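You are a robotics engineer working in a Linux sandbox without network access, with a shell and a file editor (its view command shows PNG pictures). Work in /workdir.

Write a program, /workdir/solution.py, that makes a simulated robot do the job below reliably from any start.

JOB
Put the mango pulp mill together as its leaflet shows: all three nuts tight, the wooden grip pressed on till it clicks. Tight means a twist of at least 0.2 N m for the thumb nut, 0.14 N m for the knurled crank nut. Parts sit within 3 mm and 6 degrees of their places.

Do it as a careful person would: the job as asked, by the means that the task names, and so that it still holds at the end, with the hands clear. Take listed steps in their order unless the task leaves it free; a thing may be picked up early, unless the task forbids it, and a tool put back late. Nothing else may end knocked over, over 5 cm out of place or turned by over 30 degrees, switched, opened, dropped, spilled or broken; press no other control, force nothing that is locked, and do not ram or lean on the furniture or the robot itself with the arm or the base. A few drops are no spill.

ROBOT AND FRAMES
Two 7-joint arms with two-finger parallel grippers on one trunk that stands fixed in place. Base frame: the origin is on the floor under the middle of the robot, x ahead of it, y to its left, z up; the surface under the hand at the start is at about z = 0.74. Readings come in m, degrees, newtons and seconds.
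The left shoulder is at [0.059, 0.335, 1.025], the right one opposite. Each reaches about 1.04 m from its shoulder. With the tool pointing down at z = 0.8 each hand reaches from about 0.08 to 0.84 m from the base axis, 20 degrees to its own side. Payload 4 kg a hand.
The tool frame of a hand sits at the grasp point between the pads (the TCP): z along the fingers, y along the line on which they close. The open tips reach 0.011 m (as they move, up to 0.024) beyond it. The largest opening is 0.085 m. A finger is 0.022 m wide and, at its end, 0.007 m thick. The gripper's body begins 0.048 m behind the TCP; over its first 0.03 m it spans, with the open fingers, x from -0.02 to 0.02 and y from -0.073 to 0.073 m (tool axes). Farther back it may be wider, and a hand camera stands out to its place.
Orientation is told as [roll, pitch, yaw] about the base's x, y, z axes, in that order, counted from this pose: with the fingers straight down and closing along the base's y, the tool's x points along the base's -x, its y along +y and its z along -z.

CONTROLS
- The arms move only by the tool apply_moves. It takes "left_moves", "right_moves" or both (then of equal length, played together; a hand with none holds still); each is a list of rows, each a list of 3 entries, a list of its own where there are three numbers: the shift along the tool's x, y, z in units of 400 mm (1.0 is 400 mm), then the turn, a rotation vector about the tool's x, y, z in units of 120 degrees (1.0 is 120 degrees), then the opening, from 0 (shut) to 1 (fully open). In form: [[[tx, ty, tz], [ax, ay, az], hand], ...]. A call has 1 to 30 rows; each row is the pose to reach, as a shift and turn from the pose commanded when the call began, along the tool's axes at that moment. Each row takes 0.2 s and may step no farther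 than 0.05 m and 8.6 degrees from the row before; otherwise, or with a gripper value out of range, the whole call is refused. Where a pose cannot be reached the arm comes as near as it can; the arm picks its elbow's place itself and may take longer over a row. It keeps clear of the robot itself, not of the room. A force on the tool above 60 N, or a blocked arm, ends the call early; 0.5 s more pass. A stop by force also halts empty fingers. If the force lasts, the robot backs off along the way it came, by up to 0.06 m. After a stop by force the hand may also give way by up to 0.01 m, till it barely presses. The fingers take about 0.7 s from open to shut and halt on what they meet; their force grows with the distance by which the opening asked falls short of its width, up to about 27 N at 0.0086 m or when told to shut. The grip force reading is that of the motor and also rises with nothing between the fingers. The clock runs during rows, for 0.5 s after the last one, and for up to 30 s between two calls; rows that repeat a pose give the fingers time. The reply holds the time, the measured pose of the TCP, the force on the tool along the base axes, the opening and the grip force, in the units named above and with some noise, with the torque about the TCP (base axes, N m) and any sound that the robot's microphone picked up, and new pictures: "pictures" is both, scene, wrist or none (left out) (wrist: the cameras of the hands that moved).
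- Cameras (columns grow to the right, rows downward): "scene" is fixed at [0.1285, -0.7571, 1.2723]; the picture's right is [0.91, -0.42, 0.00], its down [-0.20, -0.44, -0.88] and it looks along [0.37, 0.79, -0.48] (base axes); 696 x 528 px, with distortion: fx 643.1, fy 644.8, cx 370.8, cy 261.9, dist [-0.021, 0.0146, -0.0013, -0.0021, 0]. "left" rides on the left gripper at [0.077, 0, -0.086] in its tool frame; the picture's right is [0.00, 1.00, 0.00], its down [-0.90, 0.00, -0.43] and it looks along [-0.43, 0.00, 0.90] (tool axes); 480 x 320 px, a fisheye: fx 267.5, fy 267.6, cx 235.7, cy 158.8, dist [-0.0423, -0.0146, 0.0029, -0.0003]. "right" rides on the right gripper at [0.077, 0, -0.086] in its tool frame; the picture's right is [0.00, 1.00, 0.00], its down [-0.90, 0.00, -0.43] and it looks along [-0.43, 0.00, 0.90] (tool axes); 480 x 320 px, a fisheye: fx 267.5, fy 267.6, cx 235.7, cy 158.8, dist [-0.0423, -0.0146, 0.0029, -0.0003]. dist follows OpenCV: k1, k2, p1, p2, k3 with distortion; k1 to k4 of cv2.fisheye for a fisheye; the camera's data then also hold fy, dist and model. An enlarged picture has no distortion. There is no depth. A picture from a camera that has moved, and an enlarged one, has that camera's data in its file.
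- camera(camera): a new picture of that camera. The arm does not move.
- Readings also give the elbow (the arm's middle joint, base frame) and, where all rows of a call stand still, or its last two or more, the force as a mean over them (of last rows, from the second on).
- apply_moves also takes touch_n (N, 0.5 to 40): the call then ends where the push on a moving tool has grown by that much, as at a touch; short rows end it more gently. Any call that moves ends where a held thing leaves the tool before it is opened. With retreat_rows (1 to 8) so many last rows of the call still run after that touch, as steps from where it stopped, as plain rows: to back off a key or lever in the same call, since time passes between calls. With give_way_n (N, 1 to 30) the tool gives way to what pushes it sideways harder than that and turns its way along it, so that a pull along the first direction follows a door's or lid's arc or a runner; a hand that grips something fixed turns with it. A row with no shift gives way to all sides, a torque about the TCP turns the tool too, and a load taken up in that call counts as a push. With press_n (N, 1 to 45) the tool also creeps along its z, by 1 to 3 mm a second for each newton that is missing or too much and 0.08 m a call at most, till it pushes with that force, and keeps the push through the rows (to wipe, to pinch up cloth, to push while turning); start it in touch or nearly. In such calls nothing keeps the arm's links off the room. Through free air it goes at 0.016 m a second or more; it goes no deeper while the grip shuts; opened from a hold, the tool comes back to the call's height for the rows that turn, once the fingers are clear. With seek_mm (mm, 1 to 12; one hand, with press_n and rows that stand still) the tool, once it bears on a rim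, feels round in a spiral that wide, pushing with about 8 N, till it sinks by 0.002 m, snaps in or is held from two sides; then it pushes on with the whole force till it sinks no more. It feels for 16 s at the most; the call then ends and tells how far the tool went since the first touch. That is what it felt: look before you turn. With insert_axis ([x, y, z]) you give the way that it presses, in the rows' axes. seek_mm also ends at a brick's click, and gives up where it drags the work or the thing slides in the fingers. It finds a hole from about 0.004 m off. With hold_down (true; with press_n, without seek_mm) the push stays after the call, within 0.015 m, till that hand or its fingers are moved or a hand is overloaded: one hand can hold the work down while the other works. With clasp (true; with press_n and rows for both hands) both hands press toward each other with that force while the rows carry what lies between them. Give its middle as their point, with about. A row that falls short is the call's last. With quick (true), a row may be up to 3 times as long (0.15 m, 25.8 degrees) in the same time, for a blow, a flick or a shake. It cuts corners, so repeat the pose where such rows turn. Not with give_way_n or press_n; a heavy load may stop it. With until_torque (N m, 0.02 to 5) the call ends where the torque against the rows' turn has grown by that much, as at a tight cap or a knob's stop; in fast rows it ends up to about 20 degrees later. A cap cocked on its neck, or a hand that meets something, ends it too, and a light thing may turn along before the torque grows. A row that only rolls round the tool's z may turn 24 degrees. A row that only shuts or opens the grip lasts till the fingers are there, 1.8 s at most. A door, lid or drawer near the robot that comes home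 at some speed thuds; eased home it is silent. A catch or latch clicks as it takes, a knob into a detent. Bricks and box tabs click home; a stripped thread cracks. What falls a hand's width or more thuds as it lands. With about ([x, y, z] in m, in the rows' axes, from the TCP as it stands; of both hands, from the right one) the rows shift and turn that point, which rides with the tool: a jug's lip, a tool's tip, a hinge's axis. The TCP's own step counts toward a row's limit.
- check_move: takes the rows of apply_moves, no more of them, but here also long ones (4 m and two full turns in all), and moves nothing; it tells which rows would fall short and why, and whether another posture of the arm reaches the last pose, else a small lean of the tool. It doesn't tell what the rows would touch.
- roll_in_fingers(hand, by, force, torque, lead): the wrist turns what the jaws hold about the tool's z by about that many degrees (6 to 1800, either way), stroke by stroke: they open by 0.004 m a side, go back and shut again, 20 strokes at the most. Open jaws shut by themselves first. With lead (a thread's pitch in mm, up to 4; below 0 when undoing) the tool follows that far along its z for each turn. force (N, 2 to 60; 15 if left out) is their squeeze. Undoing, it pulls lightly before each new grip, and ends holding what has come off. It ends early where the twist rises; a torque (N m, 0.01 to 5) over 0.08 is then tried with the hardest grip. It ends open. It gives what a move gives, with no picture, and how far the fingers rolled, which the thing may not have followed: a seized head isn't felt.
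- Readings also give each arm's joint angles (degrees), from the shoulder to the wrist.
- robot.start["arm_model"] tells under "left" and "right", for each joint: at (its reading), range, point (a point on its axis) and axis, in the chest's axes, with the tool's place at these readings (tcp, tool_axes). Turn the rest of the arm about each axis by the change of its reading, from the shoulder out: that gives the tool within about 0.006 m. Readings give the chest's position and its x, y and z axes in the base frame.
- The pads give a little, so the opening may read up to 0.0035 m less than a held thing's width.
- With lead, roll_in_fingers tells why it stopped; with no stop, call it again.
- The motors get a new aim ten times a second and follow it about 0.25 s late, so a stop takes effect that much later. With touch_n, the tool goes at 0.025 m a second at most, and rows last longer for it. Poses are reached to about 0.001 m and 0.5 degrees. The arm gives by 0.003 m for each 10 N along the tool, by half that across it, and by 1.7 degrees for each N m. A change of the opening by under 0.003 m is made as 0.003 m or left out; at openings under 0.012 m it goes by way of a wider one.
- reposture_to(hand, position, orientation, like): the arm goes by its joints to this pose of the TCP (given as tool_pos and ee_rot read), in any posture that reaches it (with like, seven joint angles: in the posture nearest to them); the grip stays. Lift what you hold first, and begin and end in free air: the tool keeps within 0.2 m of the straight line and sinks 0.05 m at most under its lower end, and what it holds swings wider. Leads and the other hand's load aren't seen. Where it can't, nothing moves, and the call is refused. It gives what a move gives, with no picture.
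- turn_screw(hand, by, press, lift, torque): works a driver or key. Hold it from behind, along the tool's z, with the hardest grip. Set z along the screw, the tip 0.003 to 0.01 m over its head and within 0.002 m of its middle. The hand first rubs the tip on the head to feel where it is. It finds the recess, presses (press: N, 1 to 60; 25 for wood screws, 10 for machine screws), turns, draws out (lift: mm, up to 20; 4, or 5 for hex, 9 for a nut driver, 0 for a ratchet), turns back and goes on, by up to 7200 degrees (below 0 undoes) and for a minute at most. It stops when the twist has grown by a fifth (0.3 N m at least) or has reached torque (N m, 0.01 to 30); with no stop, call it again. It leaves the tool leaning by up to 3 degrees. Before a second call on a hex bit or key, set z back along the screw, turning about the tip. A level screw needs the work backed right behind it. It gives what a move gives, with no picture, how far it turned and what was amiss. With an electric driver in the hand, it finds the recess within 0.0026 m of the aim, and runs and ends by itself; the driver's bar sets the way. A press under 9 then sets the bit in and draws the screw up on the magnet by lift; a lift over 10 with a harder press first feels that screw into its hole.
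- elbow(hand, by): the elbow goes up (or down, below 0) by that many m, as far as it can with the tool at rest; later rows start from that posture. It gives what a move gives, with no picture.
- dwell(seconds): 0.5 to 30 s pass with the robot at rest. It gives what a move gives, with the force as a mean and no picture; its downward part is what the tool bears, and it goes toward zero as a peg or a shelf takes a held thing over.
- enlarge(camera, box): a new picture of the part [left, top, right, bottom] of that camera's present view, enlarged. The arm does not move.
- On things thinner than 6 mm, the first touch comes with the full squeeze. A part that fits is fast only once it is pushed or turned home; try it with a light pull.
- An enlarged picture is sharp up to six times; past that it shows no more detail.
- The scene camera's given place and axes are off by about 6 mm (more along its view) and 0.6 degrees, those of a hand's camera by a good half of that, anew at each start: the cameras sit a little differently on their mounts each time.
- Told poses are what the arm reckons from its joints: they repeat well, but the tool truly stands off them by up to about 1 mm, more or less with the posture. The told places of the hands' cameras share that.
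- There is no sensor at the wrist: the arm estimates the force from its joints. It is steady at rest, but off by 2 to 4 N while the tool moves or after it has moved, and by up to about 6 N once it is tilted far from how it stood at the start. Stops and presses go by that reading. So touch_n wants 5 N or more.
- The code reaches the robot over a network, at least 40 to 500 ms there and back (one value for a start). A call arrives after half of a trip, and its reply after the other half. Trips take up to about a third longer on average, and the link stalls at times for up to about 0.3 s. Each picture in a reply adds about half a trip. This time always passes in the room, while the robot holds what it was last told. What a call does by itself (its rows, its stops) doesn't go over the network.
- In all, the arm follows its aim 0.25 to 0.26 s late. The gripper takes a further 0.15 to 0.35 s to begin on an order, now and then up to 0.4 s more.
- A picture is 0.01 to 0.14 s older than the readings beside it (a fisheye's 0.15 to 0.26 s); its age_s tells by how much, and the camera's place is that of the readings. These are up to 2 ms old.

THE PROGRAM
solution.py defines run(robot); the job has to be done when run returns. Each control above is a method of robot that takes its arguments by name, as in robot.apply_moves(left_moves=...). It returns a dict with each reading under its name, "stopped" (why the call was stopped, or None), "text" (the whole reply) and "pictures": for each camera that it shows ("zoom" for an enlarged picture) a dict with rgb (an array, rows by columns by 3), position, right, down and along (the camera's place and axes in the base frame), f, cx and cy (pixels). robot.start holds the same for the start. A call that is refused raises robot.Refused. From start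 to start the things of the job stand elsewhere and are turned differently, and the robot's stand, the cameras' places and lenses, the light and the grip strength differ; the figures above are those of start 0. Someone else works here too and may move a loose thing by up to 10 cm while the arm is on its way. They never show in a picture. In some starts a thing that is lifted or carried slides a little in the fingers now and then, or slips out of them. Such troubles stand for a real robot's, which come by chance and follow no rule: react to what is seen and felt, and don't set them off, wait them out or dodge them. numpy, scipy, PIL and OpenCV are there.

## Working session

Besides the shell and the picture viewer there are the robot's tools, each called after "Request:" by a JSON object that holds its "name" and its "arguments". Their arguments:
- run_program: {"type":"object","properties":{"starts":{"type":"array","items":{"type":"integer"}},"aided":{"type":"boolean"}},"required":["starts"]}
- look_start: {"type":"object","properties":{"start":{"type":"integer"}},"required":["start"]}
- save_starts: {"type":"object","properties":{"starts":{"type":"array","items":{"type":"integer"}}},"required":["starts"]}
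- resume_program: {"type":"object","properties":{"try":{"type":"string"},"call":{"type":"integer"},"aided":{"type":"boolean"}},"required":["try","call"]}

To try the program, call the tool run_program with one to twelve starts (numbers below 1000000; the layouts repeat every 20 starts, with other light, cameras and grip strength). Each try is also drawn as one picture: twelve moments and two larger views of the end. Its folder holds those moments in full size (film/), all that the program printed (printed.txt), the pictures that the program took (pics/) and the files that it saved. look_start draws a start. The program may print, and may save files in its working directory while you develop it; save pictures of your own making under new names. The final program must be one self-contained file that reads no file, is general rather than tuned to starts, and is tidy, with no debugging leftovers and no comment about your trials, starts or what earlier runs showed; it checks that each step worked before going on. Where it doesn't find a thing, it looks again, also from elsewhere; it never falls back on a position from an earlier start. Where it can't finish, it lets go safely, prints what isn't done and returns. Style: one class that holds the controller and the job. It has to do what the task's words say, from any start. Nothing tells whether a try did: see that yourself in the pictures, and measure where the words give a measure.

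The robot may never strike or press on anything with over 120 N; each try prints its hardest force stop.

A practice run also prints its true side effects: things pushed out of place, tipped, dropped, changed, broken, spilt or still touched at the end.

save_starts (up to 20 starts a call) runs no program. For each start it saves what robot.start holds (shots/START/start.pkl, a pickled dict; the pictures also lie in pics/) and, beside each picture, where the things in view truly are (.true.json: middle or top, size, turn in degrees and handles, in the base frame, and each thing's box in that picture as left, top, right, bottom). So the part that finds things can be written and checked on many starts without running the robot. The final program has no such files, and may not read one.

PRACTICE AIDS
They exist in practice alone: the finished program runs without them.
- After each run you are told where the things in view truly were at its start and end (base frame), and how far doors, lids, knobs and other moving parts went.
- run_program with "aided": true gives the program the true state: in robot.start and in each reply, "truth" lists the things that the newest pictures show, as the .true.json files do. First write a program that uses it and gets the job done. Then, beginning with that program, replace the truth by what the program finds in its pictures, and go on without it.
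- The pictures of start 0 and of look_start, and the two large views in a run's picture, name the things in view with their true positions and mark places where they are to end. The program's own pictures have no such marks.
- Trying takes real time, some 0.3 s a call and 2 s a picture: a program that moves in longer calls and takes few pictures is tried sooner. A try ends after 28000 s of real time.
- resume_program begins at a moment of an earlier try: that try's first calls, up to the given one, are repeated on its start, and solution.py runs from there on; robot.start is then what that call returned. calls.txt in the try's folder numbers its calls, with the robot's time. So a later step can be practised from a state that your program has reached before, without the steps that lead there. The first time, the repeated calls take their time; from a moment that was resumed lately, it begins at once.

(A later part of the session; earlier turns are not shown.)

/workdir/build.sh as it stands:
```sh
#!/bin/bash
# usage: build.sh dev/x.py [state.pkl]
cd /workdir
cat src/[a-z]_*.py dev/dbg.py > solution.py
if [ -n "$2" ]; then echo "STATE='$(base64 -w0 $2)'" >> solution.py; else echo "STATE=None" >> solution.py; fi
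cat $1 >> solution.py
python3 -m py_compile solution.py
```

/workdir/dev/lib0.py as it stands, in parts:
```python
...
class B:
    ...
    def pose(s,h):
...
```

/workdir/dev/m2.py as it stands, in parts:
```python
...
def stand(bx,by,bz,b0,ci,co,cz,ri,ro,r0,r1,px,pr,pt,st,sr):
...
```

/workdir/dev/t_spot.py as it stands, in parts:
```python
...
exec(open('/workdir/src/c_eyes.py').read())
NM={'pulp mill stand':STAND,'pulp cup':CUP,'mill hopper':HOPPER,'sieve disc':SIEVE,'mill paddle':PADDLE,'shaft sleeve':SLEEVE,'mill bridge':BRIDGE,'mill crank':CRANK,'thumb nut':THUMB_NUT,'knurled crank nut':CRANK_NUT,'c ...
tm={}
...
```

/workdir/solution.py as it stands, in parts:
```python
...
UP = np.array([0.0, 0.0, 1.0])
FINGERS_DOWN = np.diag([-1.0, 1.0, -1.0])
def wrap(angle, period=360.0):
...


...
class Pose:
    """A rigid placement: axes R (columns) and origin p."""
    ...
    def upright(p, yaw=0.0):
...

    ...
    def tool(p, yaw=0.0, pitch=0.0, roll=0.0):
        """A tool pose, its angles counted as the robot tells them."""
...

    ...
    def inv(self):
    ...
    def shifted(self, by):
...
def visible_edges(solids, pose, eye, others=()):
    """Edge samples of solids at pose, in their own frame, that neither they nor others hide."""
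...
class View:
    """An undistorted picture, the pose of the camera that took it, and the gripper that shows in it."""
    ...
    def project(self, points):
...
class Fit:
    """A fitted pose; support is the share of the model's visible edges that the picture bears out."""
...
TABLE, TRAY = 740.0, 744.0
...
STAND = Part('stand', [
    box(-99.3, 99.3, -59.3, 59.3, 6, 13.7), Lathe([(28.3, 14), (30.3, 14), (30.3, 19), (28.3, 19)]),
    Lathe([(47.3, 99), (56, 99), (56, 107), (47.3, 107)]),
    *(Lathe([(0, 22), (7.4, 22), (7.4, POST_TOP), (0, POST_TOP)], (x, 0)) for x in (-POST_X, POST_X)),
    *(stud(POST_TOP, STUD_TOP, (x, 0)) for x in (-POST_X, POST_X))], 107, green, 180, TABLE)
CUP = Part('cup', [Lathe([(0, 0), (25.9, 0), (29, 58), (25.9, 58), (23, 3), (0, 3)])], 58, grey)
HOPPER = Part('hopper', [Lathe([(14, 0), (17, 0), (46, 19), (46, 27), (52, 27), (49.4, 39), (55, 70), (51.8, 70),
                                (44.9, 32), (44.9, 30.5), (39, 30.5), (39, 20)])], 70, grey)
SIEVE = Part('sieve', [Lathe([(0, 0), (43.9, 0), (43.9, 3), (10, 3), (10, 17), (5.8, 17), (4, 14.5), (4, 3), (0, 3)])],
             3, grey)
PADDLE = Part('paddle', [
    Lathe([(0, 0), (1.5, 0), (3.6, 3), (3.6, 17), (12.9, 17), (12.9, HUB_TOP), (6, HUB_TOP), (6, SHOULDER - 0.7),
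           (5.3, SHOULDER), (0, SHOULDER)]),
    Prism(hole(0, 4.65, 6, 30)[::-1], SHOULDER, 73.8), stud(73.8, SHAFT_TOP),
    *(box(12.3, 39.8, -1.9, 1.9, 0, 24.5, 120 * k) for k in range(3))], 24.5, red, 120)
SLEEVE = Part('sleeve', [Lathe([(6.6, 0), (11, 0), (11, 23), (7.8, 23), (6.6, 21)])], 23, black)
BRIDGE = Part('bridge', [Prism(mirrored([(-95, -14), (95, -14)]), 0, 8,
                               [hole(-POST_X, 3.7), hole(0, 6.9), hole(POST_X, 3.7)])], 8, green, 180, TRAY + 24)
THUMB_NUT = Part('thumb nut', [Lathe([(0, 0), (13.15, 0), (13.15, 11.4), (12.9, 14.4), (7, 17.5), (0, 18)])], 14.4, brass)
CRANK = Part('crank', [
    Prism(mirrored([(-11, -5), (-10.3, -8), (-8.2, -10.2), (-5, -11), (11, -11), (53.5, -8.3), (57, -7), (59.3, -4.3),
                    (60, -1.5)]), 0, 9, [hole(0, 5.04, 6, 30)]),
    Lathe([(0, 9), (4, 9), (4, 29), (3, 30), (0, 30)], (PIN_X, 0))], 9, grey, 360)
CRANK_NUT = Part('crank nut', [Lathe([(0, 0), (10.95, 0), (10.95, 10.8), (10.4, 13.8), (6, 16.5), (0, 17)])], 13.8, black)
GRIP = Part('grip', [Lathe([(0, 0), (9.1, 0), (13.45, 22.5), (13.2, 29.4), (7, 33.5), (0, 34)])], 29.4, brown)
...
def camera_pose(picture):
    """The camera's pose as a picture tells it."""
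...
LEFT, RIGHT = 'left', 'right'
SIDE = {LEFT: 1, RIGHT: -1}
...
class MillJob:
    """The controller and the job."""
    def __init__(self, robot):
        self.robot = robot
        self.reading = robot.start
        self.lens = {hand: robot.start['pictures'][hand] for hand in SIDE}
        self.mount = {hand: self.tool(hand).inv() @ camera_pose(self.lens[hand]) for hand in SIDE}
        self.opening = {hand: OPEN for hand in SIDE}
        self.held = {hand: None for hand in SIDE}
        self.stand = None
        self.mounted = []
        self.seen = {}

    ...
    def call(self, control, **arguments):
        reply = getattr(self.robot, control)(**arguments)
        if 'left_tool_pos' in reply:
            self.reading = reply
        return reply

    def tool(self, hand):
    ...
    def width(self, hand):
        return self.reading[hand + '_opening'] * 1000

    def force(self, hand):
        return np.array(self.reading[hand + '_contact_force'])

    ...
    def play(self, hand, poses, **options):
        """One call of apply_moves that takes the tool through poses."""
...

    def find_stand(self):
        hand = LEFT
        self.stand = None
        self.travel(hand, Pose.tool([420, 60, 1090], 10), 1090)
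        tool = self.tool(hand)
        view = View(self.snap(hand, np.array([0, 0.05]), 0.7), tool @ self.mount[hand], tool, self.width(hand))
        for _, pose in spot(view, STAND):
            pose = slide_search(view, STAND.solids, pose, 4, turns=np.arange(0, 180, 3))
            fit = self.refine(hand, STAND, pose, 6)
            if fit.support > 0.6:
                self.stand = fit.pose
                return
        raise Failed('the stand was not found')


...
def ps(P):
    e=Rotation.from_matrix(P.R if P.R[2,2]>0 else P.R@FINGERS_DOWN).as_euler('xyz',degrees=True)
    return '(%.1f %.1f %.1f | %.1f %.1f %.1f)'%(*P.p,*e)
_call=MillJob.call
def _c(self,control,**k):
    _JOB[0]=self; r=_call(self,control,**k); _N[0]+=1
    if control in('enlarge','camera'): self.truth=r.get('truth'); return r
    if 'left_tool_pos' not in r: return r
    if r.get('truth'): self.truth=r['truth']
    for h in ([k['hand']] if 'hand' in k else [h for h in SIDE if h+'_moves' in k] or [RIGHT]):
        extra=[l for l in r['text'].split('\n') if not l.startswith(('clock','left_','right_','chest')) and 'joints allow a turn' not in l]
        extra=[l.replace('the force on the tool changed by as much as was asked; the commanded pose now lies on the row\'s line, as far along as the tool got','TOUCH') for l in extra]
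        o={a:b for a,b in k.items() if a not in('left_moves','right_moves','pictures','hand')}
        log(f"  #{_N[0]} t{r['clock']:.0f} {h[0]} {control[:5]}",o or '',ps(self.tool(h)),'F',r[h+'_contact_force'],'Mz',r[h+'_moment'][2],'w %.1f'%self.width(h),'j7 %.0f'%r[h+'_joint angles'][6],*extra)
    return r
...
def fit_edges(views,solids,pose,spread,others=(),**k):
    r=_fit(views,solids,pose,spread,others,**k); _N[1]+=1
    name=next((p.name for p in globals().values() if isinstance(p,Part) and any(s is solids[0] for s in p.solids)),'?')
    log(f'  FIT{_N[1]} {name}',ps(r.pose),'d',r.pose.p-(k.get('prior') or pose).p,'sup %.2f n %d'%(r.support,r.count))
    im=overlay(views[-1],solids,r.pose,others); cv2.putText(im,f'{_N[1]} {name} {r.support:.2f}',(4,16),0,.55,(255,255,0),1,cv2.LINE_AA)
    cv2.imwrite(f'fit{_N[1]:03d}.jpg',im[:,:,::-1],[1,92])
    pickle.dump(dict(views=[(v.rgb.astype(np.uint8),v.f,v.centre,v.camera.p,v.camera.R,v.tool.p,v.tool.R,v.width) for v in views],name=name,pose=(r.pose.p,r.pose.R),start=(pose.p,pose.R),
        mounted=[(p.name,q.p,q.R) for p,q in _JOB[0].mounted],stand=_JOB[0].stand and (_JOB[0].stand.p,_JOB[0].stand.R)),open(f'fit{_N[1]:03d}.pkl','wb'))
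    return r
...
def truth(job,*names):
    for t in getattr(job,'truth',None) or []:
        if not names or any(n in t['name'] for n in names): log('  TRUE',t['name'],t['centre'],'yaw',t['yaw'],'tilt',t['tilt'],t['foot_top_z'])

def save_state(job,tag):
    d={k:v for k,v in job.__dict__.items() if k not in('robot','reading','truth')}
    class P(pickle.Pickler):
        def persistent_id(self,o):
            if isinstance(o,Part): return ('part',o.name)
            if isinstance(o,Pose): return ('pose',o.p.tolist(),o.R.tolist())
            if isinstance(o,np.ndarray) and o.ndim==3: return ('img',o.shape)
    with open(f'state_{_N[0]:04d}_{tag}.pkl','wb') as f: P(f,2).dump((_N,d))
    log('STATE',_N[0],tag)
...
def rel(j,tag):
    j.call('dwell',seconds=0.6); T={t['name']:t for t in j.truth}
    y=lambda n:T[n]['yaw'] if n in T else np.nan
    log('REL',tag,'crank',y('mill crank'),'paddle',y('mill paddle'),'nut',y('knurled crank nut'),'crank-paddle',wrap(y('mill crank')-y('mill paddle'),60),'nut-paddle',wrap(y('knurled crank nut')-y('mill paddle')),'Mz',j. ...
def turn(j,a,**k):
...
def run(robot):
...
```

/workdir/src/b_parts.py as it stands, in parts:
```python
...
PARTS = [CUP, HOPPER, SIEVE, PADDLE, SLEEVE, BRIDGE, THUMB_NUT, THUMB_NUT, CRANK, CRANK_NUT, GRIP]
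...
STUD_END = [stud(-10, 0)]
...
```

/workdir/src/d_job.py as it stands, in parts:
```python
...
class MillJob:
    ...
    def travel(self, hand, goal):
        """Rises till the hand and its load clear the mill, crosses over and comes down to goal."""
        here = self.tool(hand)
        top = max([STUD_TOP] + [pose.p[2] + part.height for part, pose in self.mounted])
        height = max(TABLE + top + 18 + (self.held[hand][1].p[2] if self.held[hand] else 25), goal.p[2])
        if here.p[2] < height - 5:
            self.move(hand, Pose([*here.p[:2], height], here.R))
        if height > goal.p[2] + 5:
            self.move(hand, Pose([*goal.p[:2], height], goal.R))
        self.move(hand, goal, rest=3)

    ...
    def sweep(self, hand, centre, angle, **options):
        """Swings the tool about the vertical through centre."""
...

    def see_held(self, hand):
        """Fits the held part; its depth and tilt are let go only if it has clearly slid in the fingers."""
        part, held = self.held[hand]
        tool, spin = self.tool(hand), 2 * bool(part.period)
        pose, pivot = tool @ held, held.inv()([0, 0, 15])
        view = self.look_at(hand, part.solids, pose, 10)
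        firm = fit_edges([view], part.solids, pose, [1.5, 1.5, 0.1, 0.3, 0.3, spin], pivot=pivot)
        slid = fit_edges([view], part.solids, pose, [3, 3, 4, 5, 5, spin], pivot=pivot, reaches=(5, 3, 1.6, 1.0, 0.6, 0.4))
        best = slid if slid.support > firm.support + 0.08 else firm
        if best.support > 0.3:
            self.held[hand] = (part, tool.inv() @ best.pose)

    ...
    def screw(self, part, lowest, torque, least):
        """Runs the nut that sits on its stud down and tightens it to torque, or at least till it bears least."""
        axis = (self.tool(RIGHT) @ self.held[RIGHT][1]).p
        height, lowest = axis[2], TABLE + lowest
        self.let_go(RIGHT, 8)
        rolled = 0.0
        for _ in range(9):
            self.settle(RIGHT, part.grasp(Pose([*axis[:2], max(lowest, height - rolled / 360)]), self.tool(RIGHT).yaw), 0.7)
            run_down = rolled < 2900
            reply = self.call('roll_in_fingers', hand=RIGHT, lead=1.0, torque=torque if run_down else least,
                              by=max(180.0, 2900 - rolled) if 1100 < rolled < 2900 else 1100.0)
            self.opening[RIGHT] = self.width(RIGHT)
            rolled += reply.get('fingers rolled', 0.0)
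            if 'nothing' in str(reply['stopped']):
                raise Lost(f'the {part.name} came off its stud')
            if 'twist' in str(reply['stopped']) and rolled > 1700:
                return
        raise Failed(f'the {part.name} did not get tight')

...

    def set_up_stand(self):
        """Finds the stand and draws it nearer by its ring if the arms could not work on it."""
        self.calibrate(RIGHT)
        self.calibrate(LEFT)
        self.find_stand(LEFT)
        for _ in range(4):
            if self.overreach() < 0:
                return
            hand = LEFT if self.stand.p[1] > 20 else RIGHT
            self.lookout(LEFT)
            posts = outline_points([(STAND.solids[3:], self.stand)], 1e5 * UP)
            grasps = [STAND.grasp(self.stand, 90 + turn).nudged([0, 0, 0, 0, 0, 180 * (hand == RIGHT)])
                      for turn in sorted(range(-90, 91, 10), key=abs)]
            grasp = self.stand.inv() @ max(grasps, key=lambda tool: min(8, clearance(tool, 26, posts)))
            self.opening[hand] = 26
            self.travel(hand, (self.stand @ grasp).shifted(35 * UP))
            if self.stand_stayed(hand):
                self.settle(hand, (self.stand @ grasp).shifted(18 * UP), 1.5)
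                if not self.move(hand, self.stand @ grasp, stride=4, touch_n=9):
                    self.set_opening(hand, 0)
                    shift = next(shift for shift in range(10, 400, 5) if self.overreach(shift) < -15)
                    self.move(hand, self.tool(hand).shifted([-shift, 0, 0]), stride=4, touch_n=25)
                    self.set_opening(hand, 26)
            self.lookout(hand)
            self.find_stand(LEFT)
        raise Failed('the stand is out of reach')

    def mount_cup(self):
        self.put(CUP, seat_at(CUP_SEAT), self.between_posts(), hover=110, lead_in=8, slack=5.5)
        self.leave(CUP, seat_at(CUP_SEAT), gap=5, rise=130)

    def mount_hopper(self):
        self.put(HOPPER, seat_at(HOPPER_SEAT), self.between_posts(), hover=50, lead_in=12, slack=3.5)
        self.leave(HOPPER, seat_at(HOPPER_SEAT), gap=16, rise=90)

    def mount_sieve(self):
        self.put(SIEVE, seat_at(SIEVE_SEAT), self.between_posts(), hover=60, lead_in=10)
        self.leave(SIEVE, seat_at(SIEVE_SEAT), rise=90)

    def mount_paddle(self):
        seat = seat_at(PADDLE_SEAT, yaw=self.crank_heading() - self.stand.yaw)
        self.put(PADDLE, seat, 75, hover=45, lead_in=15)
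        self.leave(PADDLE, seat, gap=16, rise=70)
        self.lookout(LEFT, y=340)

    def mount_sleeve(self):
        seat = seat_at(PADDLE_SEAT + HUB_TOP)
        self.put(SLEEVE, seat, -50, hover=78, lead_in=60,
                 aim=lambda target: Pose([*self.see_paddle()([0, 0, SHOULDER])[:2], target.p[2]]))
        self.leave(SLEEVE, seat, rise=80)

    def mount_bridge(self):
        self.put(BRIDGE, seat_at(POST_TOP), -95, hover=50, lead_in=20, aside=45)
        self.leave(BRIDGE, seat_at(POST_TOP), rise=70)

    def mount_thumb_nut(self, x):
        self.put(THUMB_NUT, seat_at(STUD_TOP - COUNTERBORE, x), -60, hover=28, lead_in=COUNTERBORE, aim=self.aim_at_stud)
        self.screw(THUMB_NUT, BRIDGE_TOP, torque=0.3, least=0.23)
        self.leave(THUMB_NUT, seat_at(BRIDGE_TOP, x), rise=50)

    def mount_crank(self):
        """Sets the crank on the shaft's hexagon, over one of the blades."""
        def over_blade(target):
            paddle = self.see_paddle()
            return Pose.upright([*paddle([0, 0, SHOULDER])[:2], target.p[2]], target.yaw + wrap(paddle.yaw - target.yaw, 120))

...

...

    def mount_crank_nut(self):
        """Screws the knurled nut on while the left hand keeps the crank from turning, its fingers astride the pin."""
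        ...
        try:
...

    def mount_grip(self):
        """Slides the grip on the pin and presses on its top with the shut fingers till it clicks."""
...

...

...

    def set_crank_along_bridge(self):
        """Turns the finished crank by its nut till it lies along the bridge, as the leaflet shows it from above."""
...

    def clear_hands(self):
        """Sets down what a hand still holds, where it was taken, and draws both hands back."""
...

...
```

```bash
cd /workdir; cat > dev/dbg.py <<'E'


# ======== development only ========
import pickle, time, traceback
_LOG=open('log.txt','w'); _N=[0,0]; _JOB=[None]
def log(*a):
    _LOG.write(' '.join(str(np.round(x,2).tolist()) if isinstance(x,(np.ndarray,float)) else str(x) for x in a)+'\n'); _LOG.flush()
def ps(P):
    e=Rotation.from_matrix(P.R if P.R[2,2]>0 else P.R@FINGERS_DOWN).as_euler('xyz',degrees=True)
    return '(%.1f %.1f %.1f | %.1f %.1f %.1f)'%(*P.p,*e)
_call=MillJob.call
def _c(self,control,**k):
    _JOB[0]=self; _N[0]+=1; r=_call(self,control,**k)
    if r.get('truth'): self.truth=r['truth']
    if control in('enlarge','camera') or 'left_tool_pos' not in r: return r
    for h in ([k['hand']] if 'hand' in k else [h for h in SIDE if h+'_moves' in k] or [RIGHT]):
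        extra=[l for l in r['text'].split('\n') if not l.startswith(('clock','left_','right_','chest')) and 'joints allow a turn' not in l]
        extra=[l.replace('the force on the tool changed by as much as was asked; the commanded pose now lies on the row\'s line, as far along as the tool got','TOUCH') for l in extra]
        o={a:b for a,b in k.items() if a not in('left_moves','right_moves','pictures','hand')}
        if 'heard' in r['text']: extra.append('KEY '+repr(r.get('heard')))
        log(f"  #{_N[0]} t{r['clock']:.0f} {h[0]} {control[:5]}",o or '',ps(self.tool(h)),'F',r[h+'_contact_force'],'Mz',r[h+'_moment'][2],'w %.1f'%self.width(h),'j7 %.0f'%r[h+'_joint angles'][6],*extra)
    return r
MillJob.call=_c
_fit=fit_edges
def overlay(v,solids,pose,others):
    im=(255*(v.rgb/255)**.8).astype(np.uint8).copy(); rows=visible_edges(solids,pose,v.camera.p,[v.gripper,*others])
    for u in v.project(pose(rows[:,:3])): cv2.circle(im,tuple(int(round(a*16)) for a in np.clip(u,-999,999)),10,(255,0,255),-1,cv2.LINE_AA,4)
    return im
def _nm(solids): return next((p.name for p in [STAND]+PARTS if p.solids is solids),'stud')
def fit_edges(views,solids,pose,spread,others=(),**k):
    r=_fit(views,solids,pose,spread,others,**k); _N[1]+=1; name=_nm(solids); v=views[-1]
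    log(f'  FIT{_N[1]} {name}',ps(r.pose),'d',r.pose.p-(k.get('prior') or pose).p,'sup %.2f n %d'%(r.support,r.count))
    im=overlay(v,solids,r.pose,others); cv2.putText(im,f'{_N[1]} {name} {r.support:.2f}',(4,16),0,.55,(255,255,0),1,cv2.LINE_AA)
    cv2.imwrite(f'fit{_N[1]:03d}.jpg',im[:,:,::-1],[1,85])
    pickle.dump(dict(views=[(cv2.imencode('.jpg',v.rgb.astype(np.uint8),[1,97])[1],v.f,v.centre,v.camera.p,v.camera.R,v.tool.p,v.tool.R,v.width)],name=name,pose=(r.pose.p,r.pose.R),start=(pose.p,pose.R),
        others=[(_nm(s),q.p,q.R) for s,q in others],spread=spread,truth=getattr(_JOB[0],'truth',None)),open(f'fit{_N[1]:03d}.pkl','wb'))
    return r
_spot=spot
def spot(v,part,*a,**k):
    r=_spot(v,part,*a,**k); log('  SPOT',part.name,*['(%.0f %.0f %.0f)'%(*p.p[:2],p.yaw) for p in r])
    if not hasattr(v,'saved'):
        v.saved=1; cv2.imwrite(f'wide{_N[0]:04d}.jpg',v.rgb.astype(np.uint8)[:,:,::-1],[1,97]); pickle.dump((v.f,v.centre,v.camera.p,v.camera.R,v.tool.p,v.tool.R,v.width,getattr(_JOB[0],'truth',None)),open(f'wide{_N[0]:04d}.pkl','wb'))
    return r
_vi=View.__init__
def _v(self,picture,camera,tool,opening): _vi(self,picture,camera,tool,opening); self.width=opening
View.__init__=_v
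def shot(job,name,cam='scene',X=None,size=200):
    if X is None: p=job.call('camera',camera=cam)['pictures'][cam]
    else:
        c=job.scene; v=camera_pose(c).inv()(X); u=v[:2]/v[2]*c['f']+[c['cx'],c['cy']]; w=size/2/v[2]*c['f']; H,W=c['rgb'].shape[:2]
        p=job.call('enlarge',camera='scene',box=[int(np.clip(u[0]-w*1.3,0,W-60)),int(np.clip(u[1]-w,0,H-50)),int(np.clip(u[0]+w*1.3,60,W)),int(np.clip(u[1]+w,50,H))])['pictures']['zoom']
    cv2.imwrite(name+'.jpg',p['rgb'][:,:,::-1])
def truth(job,*names):
    for t in getattr(job,'truth',None) or []:
        if not names or any(n in t['name'] for n in names): log('  TRUE',t['name'],t['centre'],'yaw',t['yaw'],'tilt',t['tilt'],t['foot_top_z'])
def save_state(job,tag):
    d={k:v for k,v in job.__dict__.items() if k not in('robot','reading','truth')}
    class P(pickle.Pickler):
        def persistent_id(self,o):
            if isinstance(o,Part): return ('part',o.name)
            if isinstance(o,Pose): return ('pose',o.p.tolist(),o.R.tolist())
            if isinstance(o,np.ndarray) and o.ndim==3: return ('img',o.shape)
    with open(f'state_{_N[0]:04d}_{tag}.pkl','wb') as f: P(f,2).dump((_N,d))
    log('STATE',_N[0],tag)
def load_state(robot,blob):
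    import io,base64
    parts={p.name:p for p in [STAND]+PARTS}
    class U(pickle.Unpickler):
        def persistent_load(self,t):
            return parts[t[1]] if t[0]=='part' else Pose(t[1],t[2]) if t[0]=='pose' else np.zeros(t[1],np.uint8)
    n,d=U(io.BytesIO(base64.b64decode(blob))).load(); _N[:]=n
    j=MillJob.__new__(MillJob); j.__dict__.update(d); j.robot=robot; j.reading=robot.start; _JOB[0]=j
    return j
_init=MillJob.__init__
def _i(self,robot):
    _init(self,robot); self.scene=robot.start['pictures']['scene']; _JOB[0]=self
MillJob.__init__=_i
def _wrap(name,after=None):
    f=getattr(MillJob,name)
    def g(self,*a,**k):
        log(name.upper(),*[getattr(x,'name',x) for x in a if isinstance(x,(Part,str))])
        try: r=f(self,*a,**k)
        except Exception as e:
            if not hasattr(e,'told'):
                e.told=1; log('!!!',name,type(e).__name__,e)
                if not isinstance(e,Failed): log(traceback.format_exc())
                self.robot.dwell(seconds=1); _N[0]+=1; shot(self,f's_{_N[0]:04d}_trouble'); truth(self)
            raise
        if after: after(self,r,*a)
        return r
    setattr(MillJob,name,g)
def _held(j,r,hand,*a):
    p,h=j.held[hand]; log('  HELD',p.name,ps(h),'world',ps(j.tool(hand)@h)); truth(j,p.name.replace('crank nut','knurled'))
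def _lower(j,r,hand,goal,slack): log('  END',r,j.tool(hand).p-goal.p)
def _step(j,r,*a):
    shot(j,f's_{_N[0]:04d}',X=j.stand([0,0,130]),size=300)
    if j.mounted: log('SEAT',j.mounted[-1][0].name,ps(j.mounted[-1][1]),'stand',ps(j.stand),'lett',float(j.lettering)); truth(j,'stand',j.mounted[-1][0].name.replace('crank nut','knurled'),*(['paddle','crank'] if len(j.mounted)>8 else []))
    save_state(j,str(len(j.mounted)))
for _n in ('take','survey','find_stand','leave','screw','clear_hands'): _wrap(_n)
_wrap('see_held',_held); _wrap('lower',_lower); _wrap('attempt',_step)
for _n in ('set_up_stand','mount_cup','mount_hopper','mount_sieve','mount_paddle','mount_sleeve','mount_bridge','mount_thumb_nut','mount_crank','mount_crank_nut','mount_grip','set_crank_along_bridge'): _wrap(_n)
def rel(j,tag):
    shot(j,f's_{_N[0]:04d}_rel',X=j.stand([0,0,170]),size=200); T={t['name']:t for t in getattr(j,'truth',None) or []}
    y=lambda n:T[n]['yaw'] if n in T else np.nan
    log('REL',tag,'stand',y('pulp mill stand'),'crank',y('mill crank'),'paddle',y('mill paddle'),'nut',y('knurled crank nut'),'sieve',y('sieve disc'),'crank-paddle',wrap(y('mill crank')-y('mill paddle'),60),'nut-paddle',wrap(y('knurled crank nut')-y('mill paddle')))
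E
cat > dev/y1.py <<'E'
def _cp(self):
    rel(self,'before')
    for F in (25,35,45):
        self.play(RIGHT,[self.tool(RIGHT)]*6,press_n=F,hold_down=True)
        self.sweep(RIGHT,self.stand.p,-4,press_n=F); rel(self,f'pressed {F}')
MillJob.centre_play=_cp
E
cat > dev/refit.py <<'E'
import sys,pickle,glob
exec(open('/workdir/dev/ld.py').read())
NAMED={p.name:p.solids for p in [STAND]+PARTS}; NAMED['stud']=STUD_END
def load(f):
    d=pickle.load(open(f,'rb'))
    vs=[View(dict(rgb=cv2.imdecode(v[0],1),f=v[1],cx=v[2][0],cy=v[2][1]),Pose(v[3],v[4]),Pose(v[5],v[6]),v[7]) for v in d['views']]
    return vs[0],NAMED[d['name']],Pose(*d['start']),Pose(*d['pose']),[(NAMED[n],Pose(p,R)) for n,p,R in d['others']],d
def wide(f):
    v=pickle.load(open(f.replace('.jpg','.pkl'),'rb'))
    return View(dict(rgb=cv2.imread(f)[:,:,::-1],f=v[0],cx=v[1][0],cy=v[1][1]),Pose(v[2],v[3]),Pose(v[4],v[5]),v[6]),v[7]
def ps(P):
    e=Rotation.from_matrix(P.R if P.R[2,2]>0 else P.R@FINGERS_DOWN).as_euler('xyz',degrees=True)
    return '(%.1f %.1f %.1f | %.1f %.1f %.1f)'%(*P.p,*e)
E
./build.sh dev/y1.py; python3 -m pyflakes solution.py 2>/dev/null | head; wc -l solution.py
```

```text
1312 solution.py
```

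```bash
cd /workdir; cat > dev/mock.py <<'E'
import sys,pickle,json,os
os.makedirs('/tmp/mock',exist_ok=True); os.chdir('/tmp/mock')
exec(open('/workdir/solution.py').read())
S=int(sys.argv[1]); st=pickle.load(open(f'/workdir/shots/{S}/start.pkl','rb'))
T=[t for c in('scene','left','right') for t in json.load(open(f'/workdir/shots/{S}/pics/000_{c}.true.json'))['things']]
NM={'pulp mill stand':STAND,'pulp cup':CUP,'mill hopper':HOPPER,'sieve disc':SIEVE,'mill paddle':PADDLE,'shaft sleeve':SLEEVE,'mill bridge':BRIDGE,'mill crank':CRANK,'thumb nut':THUMB_NUT,'knurled crank nut':CRANK_NUT,'crank grip':GRIP}
W={}
for t in T:
    if t['name'] in NM: W[(t['name'],tuple(t['centre']))]=[NM[t['name']],Pose.upright((*(np.array(t['centre'][:2])*1e3),NM[t['name']].rest),t['yaw'])]
W=list(W.values())
class R:
    class Refused(Exception): pass
    start=st
    def __init__(s):
        s.P={h:Pose.tool(np.array(st[h+'_tool_pos'])*1e3) for h in SIDE}; s.w={h:85. for h in SIDE}; s.y={h:0. for h in SIDE}; s.t=0; s.roll=0; s.far=0
    def rep(s,**k):
        r=dict(stopped=None,text='',clock=s.t,pictures={})
        for h in SIDE:
            r.update({h+'_tool_pos':list(s.P[h].p/1e3),h+'_ee_rot':list(Rotation.from_matrix(s.P[h].R@FINGERS_DOWN).as_euler('xyz',degrees=True)),h+'_opening':s.w[h]/1e3,h+'_contact_force':[0,0,0],h+'_moment':[0,0,0],h+'_joint angles':[0]*6+[150-SIDE[h]*s.y[h]]})
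        r.update(k); return r
    def apply_moves(s,pictures,**k):
        h=LEFT if 'left_moves' in k else RIGHT; rows=k[h+'_moves']; assert 1<=len(rows)<=30,len(rows); P0=s.P[h]; j=_JOB[0]; out={}
        for t,a,w in rows:
            P=P0@Pose(np.array(t)*400,Rotation.from_rotvec(np.array(a)*120,degrees=True).as_matrix()); d=s.P[h].inv()@P
            assert np.linalg.norm(d.p)<=50 and np.degrees(Rotation.from_matrix(d.R).magnitude())<=8.6,(d.p,ps(d))
            if s.w[h]<12 and len(j.mounted)==0: [x.__setitem__(1,x[1].shifted(P.p-s.P[h].p)) for x in W if x[0] is STAND and not j.held[h]]
            s.y[h]+=wrap(P.yaw-s.P[h].yaw); s.P[h]=P; s.t+=.2
            reach=np.linalg.norm(P([0,0,-310])-[*SHOULDERS[h],1025])
            if reach>725 or reach<270: log('!!! REACH',h,reach,ps(P))
            if abs(150-SIDE[h]*s.y[h])>170: log('!!! J7',h,s.y[h])
        if 'touch_n' in k and j.held[h]: s.P[h]=s.P[h].shifted(9*UP*(s.P[h].p[2]<getattr(j,'gz',0))); out['stopped']='touch' if s.P[h].p[2]<getattr(j,'gz',0)+1 else None
        if k.get('press_n',0)>25: out['heard']='snap'
        s.w[h]=w*85 if w>0 else getattr(j,'wanted',STAND).width; s.t+=1
        return s.rep(**out)
    def enlarge(s,camera,box): s.t+=.5; return dict(pictures={'zoom':dict(rgb=np.random.randint(0,255,(480,480,3),np.uint8),f=300.,cx=240,cy=240)})
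    def camera(s,camera): return dict(pictures={camera:st['pictures'][camera]})
    def dwell(s,seconds): return s.rep()
    def roll_in_fingers(s,hand,by,lead,torque):
        s.roll+=900; s.t+=65; d=s.roll>2500; s.roll*=not d; s.P[hand]=Pose.tool(s.P[hand].p,29); s.y[hand]=-331+20
        return s.rep(**{'fingers rolled':900.,'stopped':'the twist rose' if d else None})
_tk=MillJob.take
def tk(s,part): s.wanted=part; _tk(s,part)
MillJob.take=tk
_lw=MillJob.lower
def lw(s,hand,goal,slack): s.gz=goal.p[2]; return _lw(s,hand,goal,slack)
MillJob.lower=lw
fit_mount=lambda p,m,o:Fit(m,1,1)
_spot=lambda v,part,*a:[p for q,p in W if q is part]
_f0=_fit; _ss=slide_search
def _fit(views,solids,pose,spread,others=(),**k):
    _f0(views,solids,pose,spread,others,reaches=(1,)); return Fit(pose,.9,99)
def slide_search(v,s,p,*a,**k): _ss(v,s,p,1,*a[1:2]); return p
edge_score=lambda v,s,p,o:-abs(wrap(p.yaw-_JOB[0].hy))
_sc=MillJob.see_crank
def sc(s,yaw,droop=0): s.hy=yaw; return _sc(s,yaw,droop)
MillJob.see_crank=sc
run(R())
E
for s in 0 7; do timeout 280 python3 dev/mock.py $s; grep -E '!!!|Traceback|Error' /tmp/mock/log.txt | awk '{c[$2]++; if(c[$2]<6)print}' | cut -c1-200; tail -1 /tmp/mock/log.txt; done
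```

```text
The mill is put together.
  #279 t1124 r apply  (400.0 -340.0 1070.0 | 0.0 0.0 -15.0) F [0, 0, 0] Mz 0 w 34.0 j7 155 
The mill is put together.
!!! REACH left 731.25 (586.0 -39.0 1057.2 | -0.0 -0.0 128.4)
!!! REACH left 737.31 (586.0 -39.0 1070.0 | -0.0 -0.0 128.4)
!!! REACH left 730.83 (582.3 -31.4 1070.0 | -0.0 0.0 126.1)
  #302 t1170 r apply  (400.0 -340.0 1070.0 | 0.0 0.0 -15.0) F [0, 0, 0] Mz 0 w 34.0 j7 155 
```

```bash
cd /workdir; python3 - <<'E'
s=open('src/d_job.py').read()
s=s.replace("""        height = max(TABLE + top + 18 + (self.held[hand][1].p[2] if self.held[hand] else 25), goal.p[2])
""","""        height = TABLE + top + 18 + (self.held[hand][1].p[2] if self.held[hand] else 25)
""")
open('src/d_job.py','w').write(s)
E
./build.sh dev/y1.py; for s in 7 19 2; do timeout 180 python3 dev/mock.py $s; grep -E '!!!|Traceback|Error' /tmp/mock/log.txt | awk '{c[$2]++; if(c[$2]<6)print}' | cut -c1-200; done
```

```text
The mill is put together.
The mill is put together.
!!! REACH left 269.0 (312.0 325.0 805.8 | -0.0 0.0 35.0)
!!! REACH left 269.0 (312.0 325.0 805.8 | -0.0 0.0 35.0)
!!! REACH left 269.0 (312.0 325.0 805.8 | -0.0 0.0 35.0)
!!! REACH left 269.0 (312.0 325.0 805.8 | -0.0 0.0 35.0)
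!!! REACH left 268.25 (312.0 325.0 803.6 | 0.0 0.0 35.0)
The mill is put together.
```

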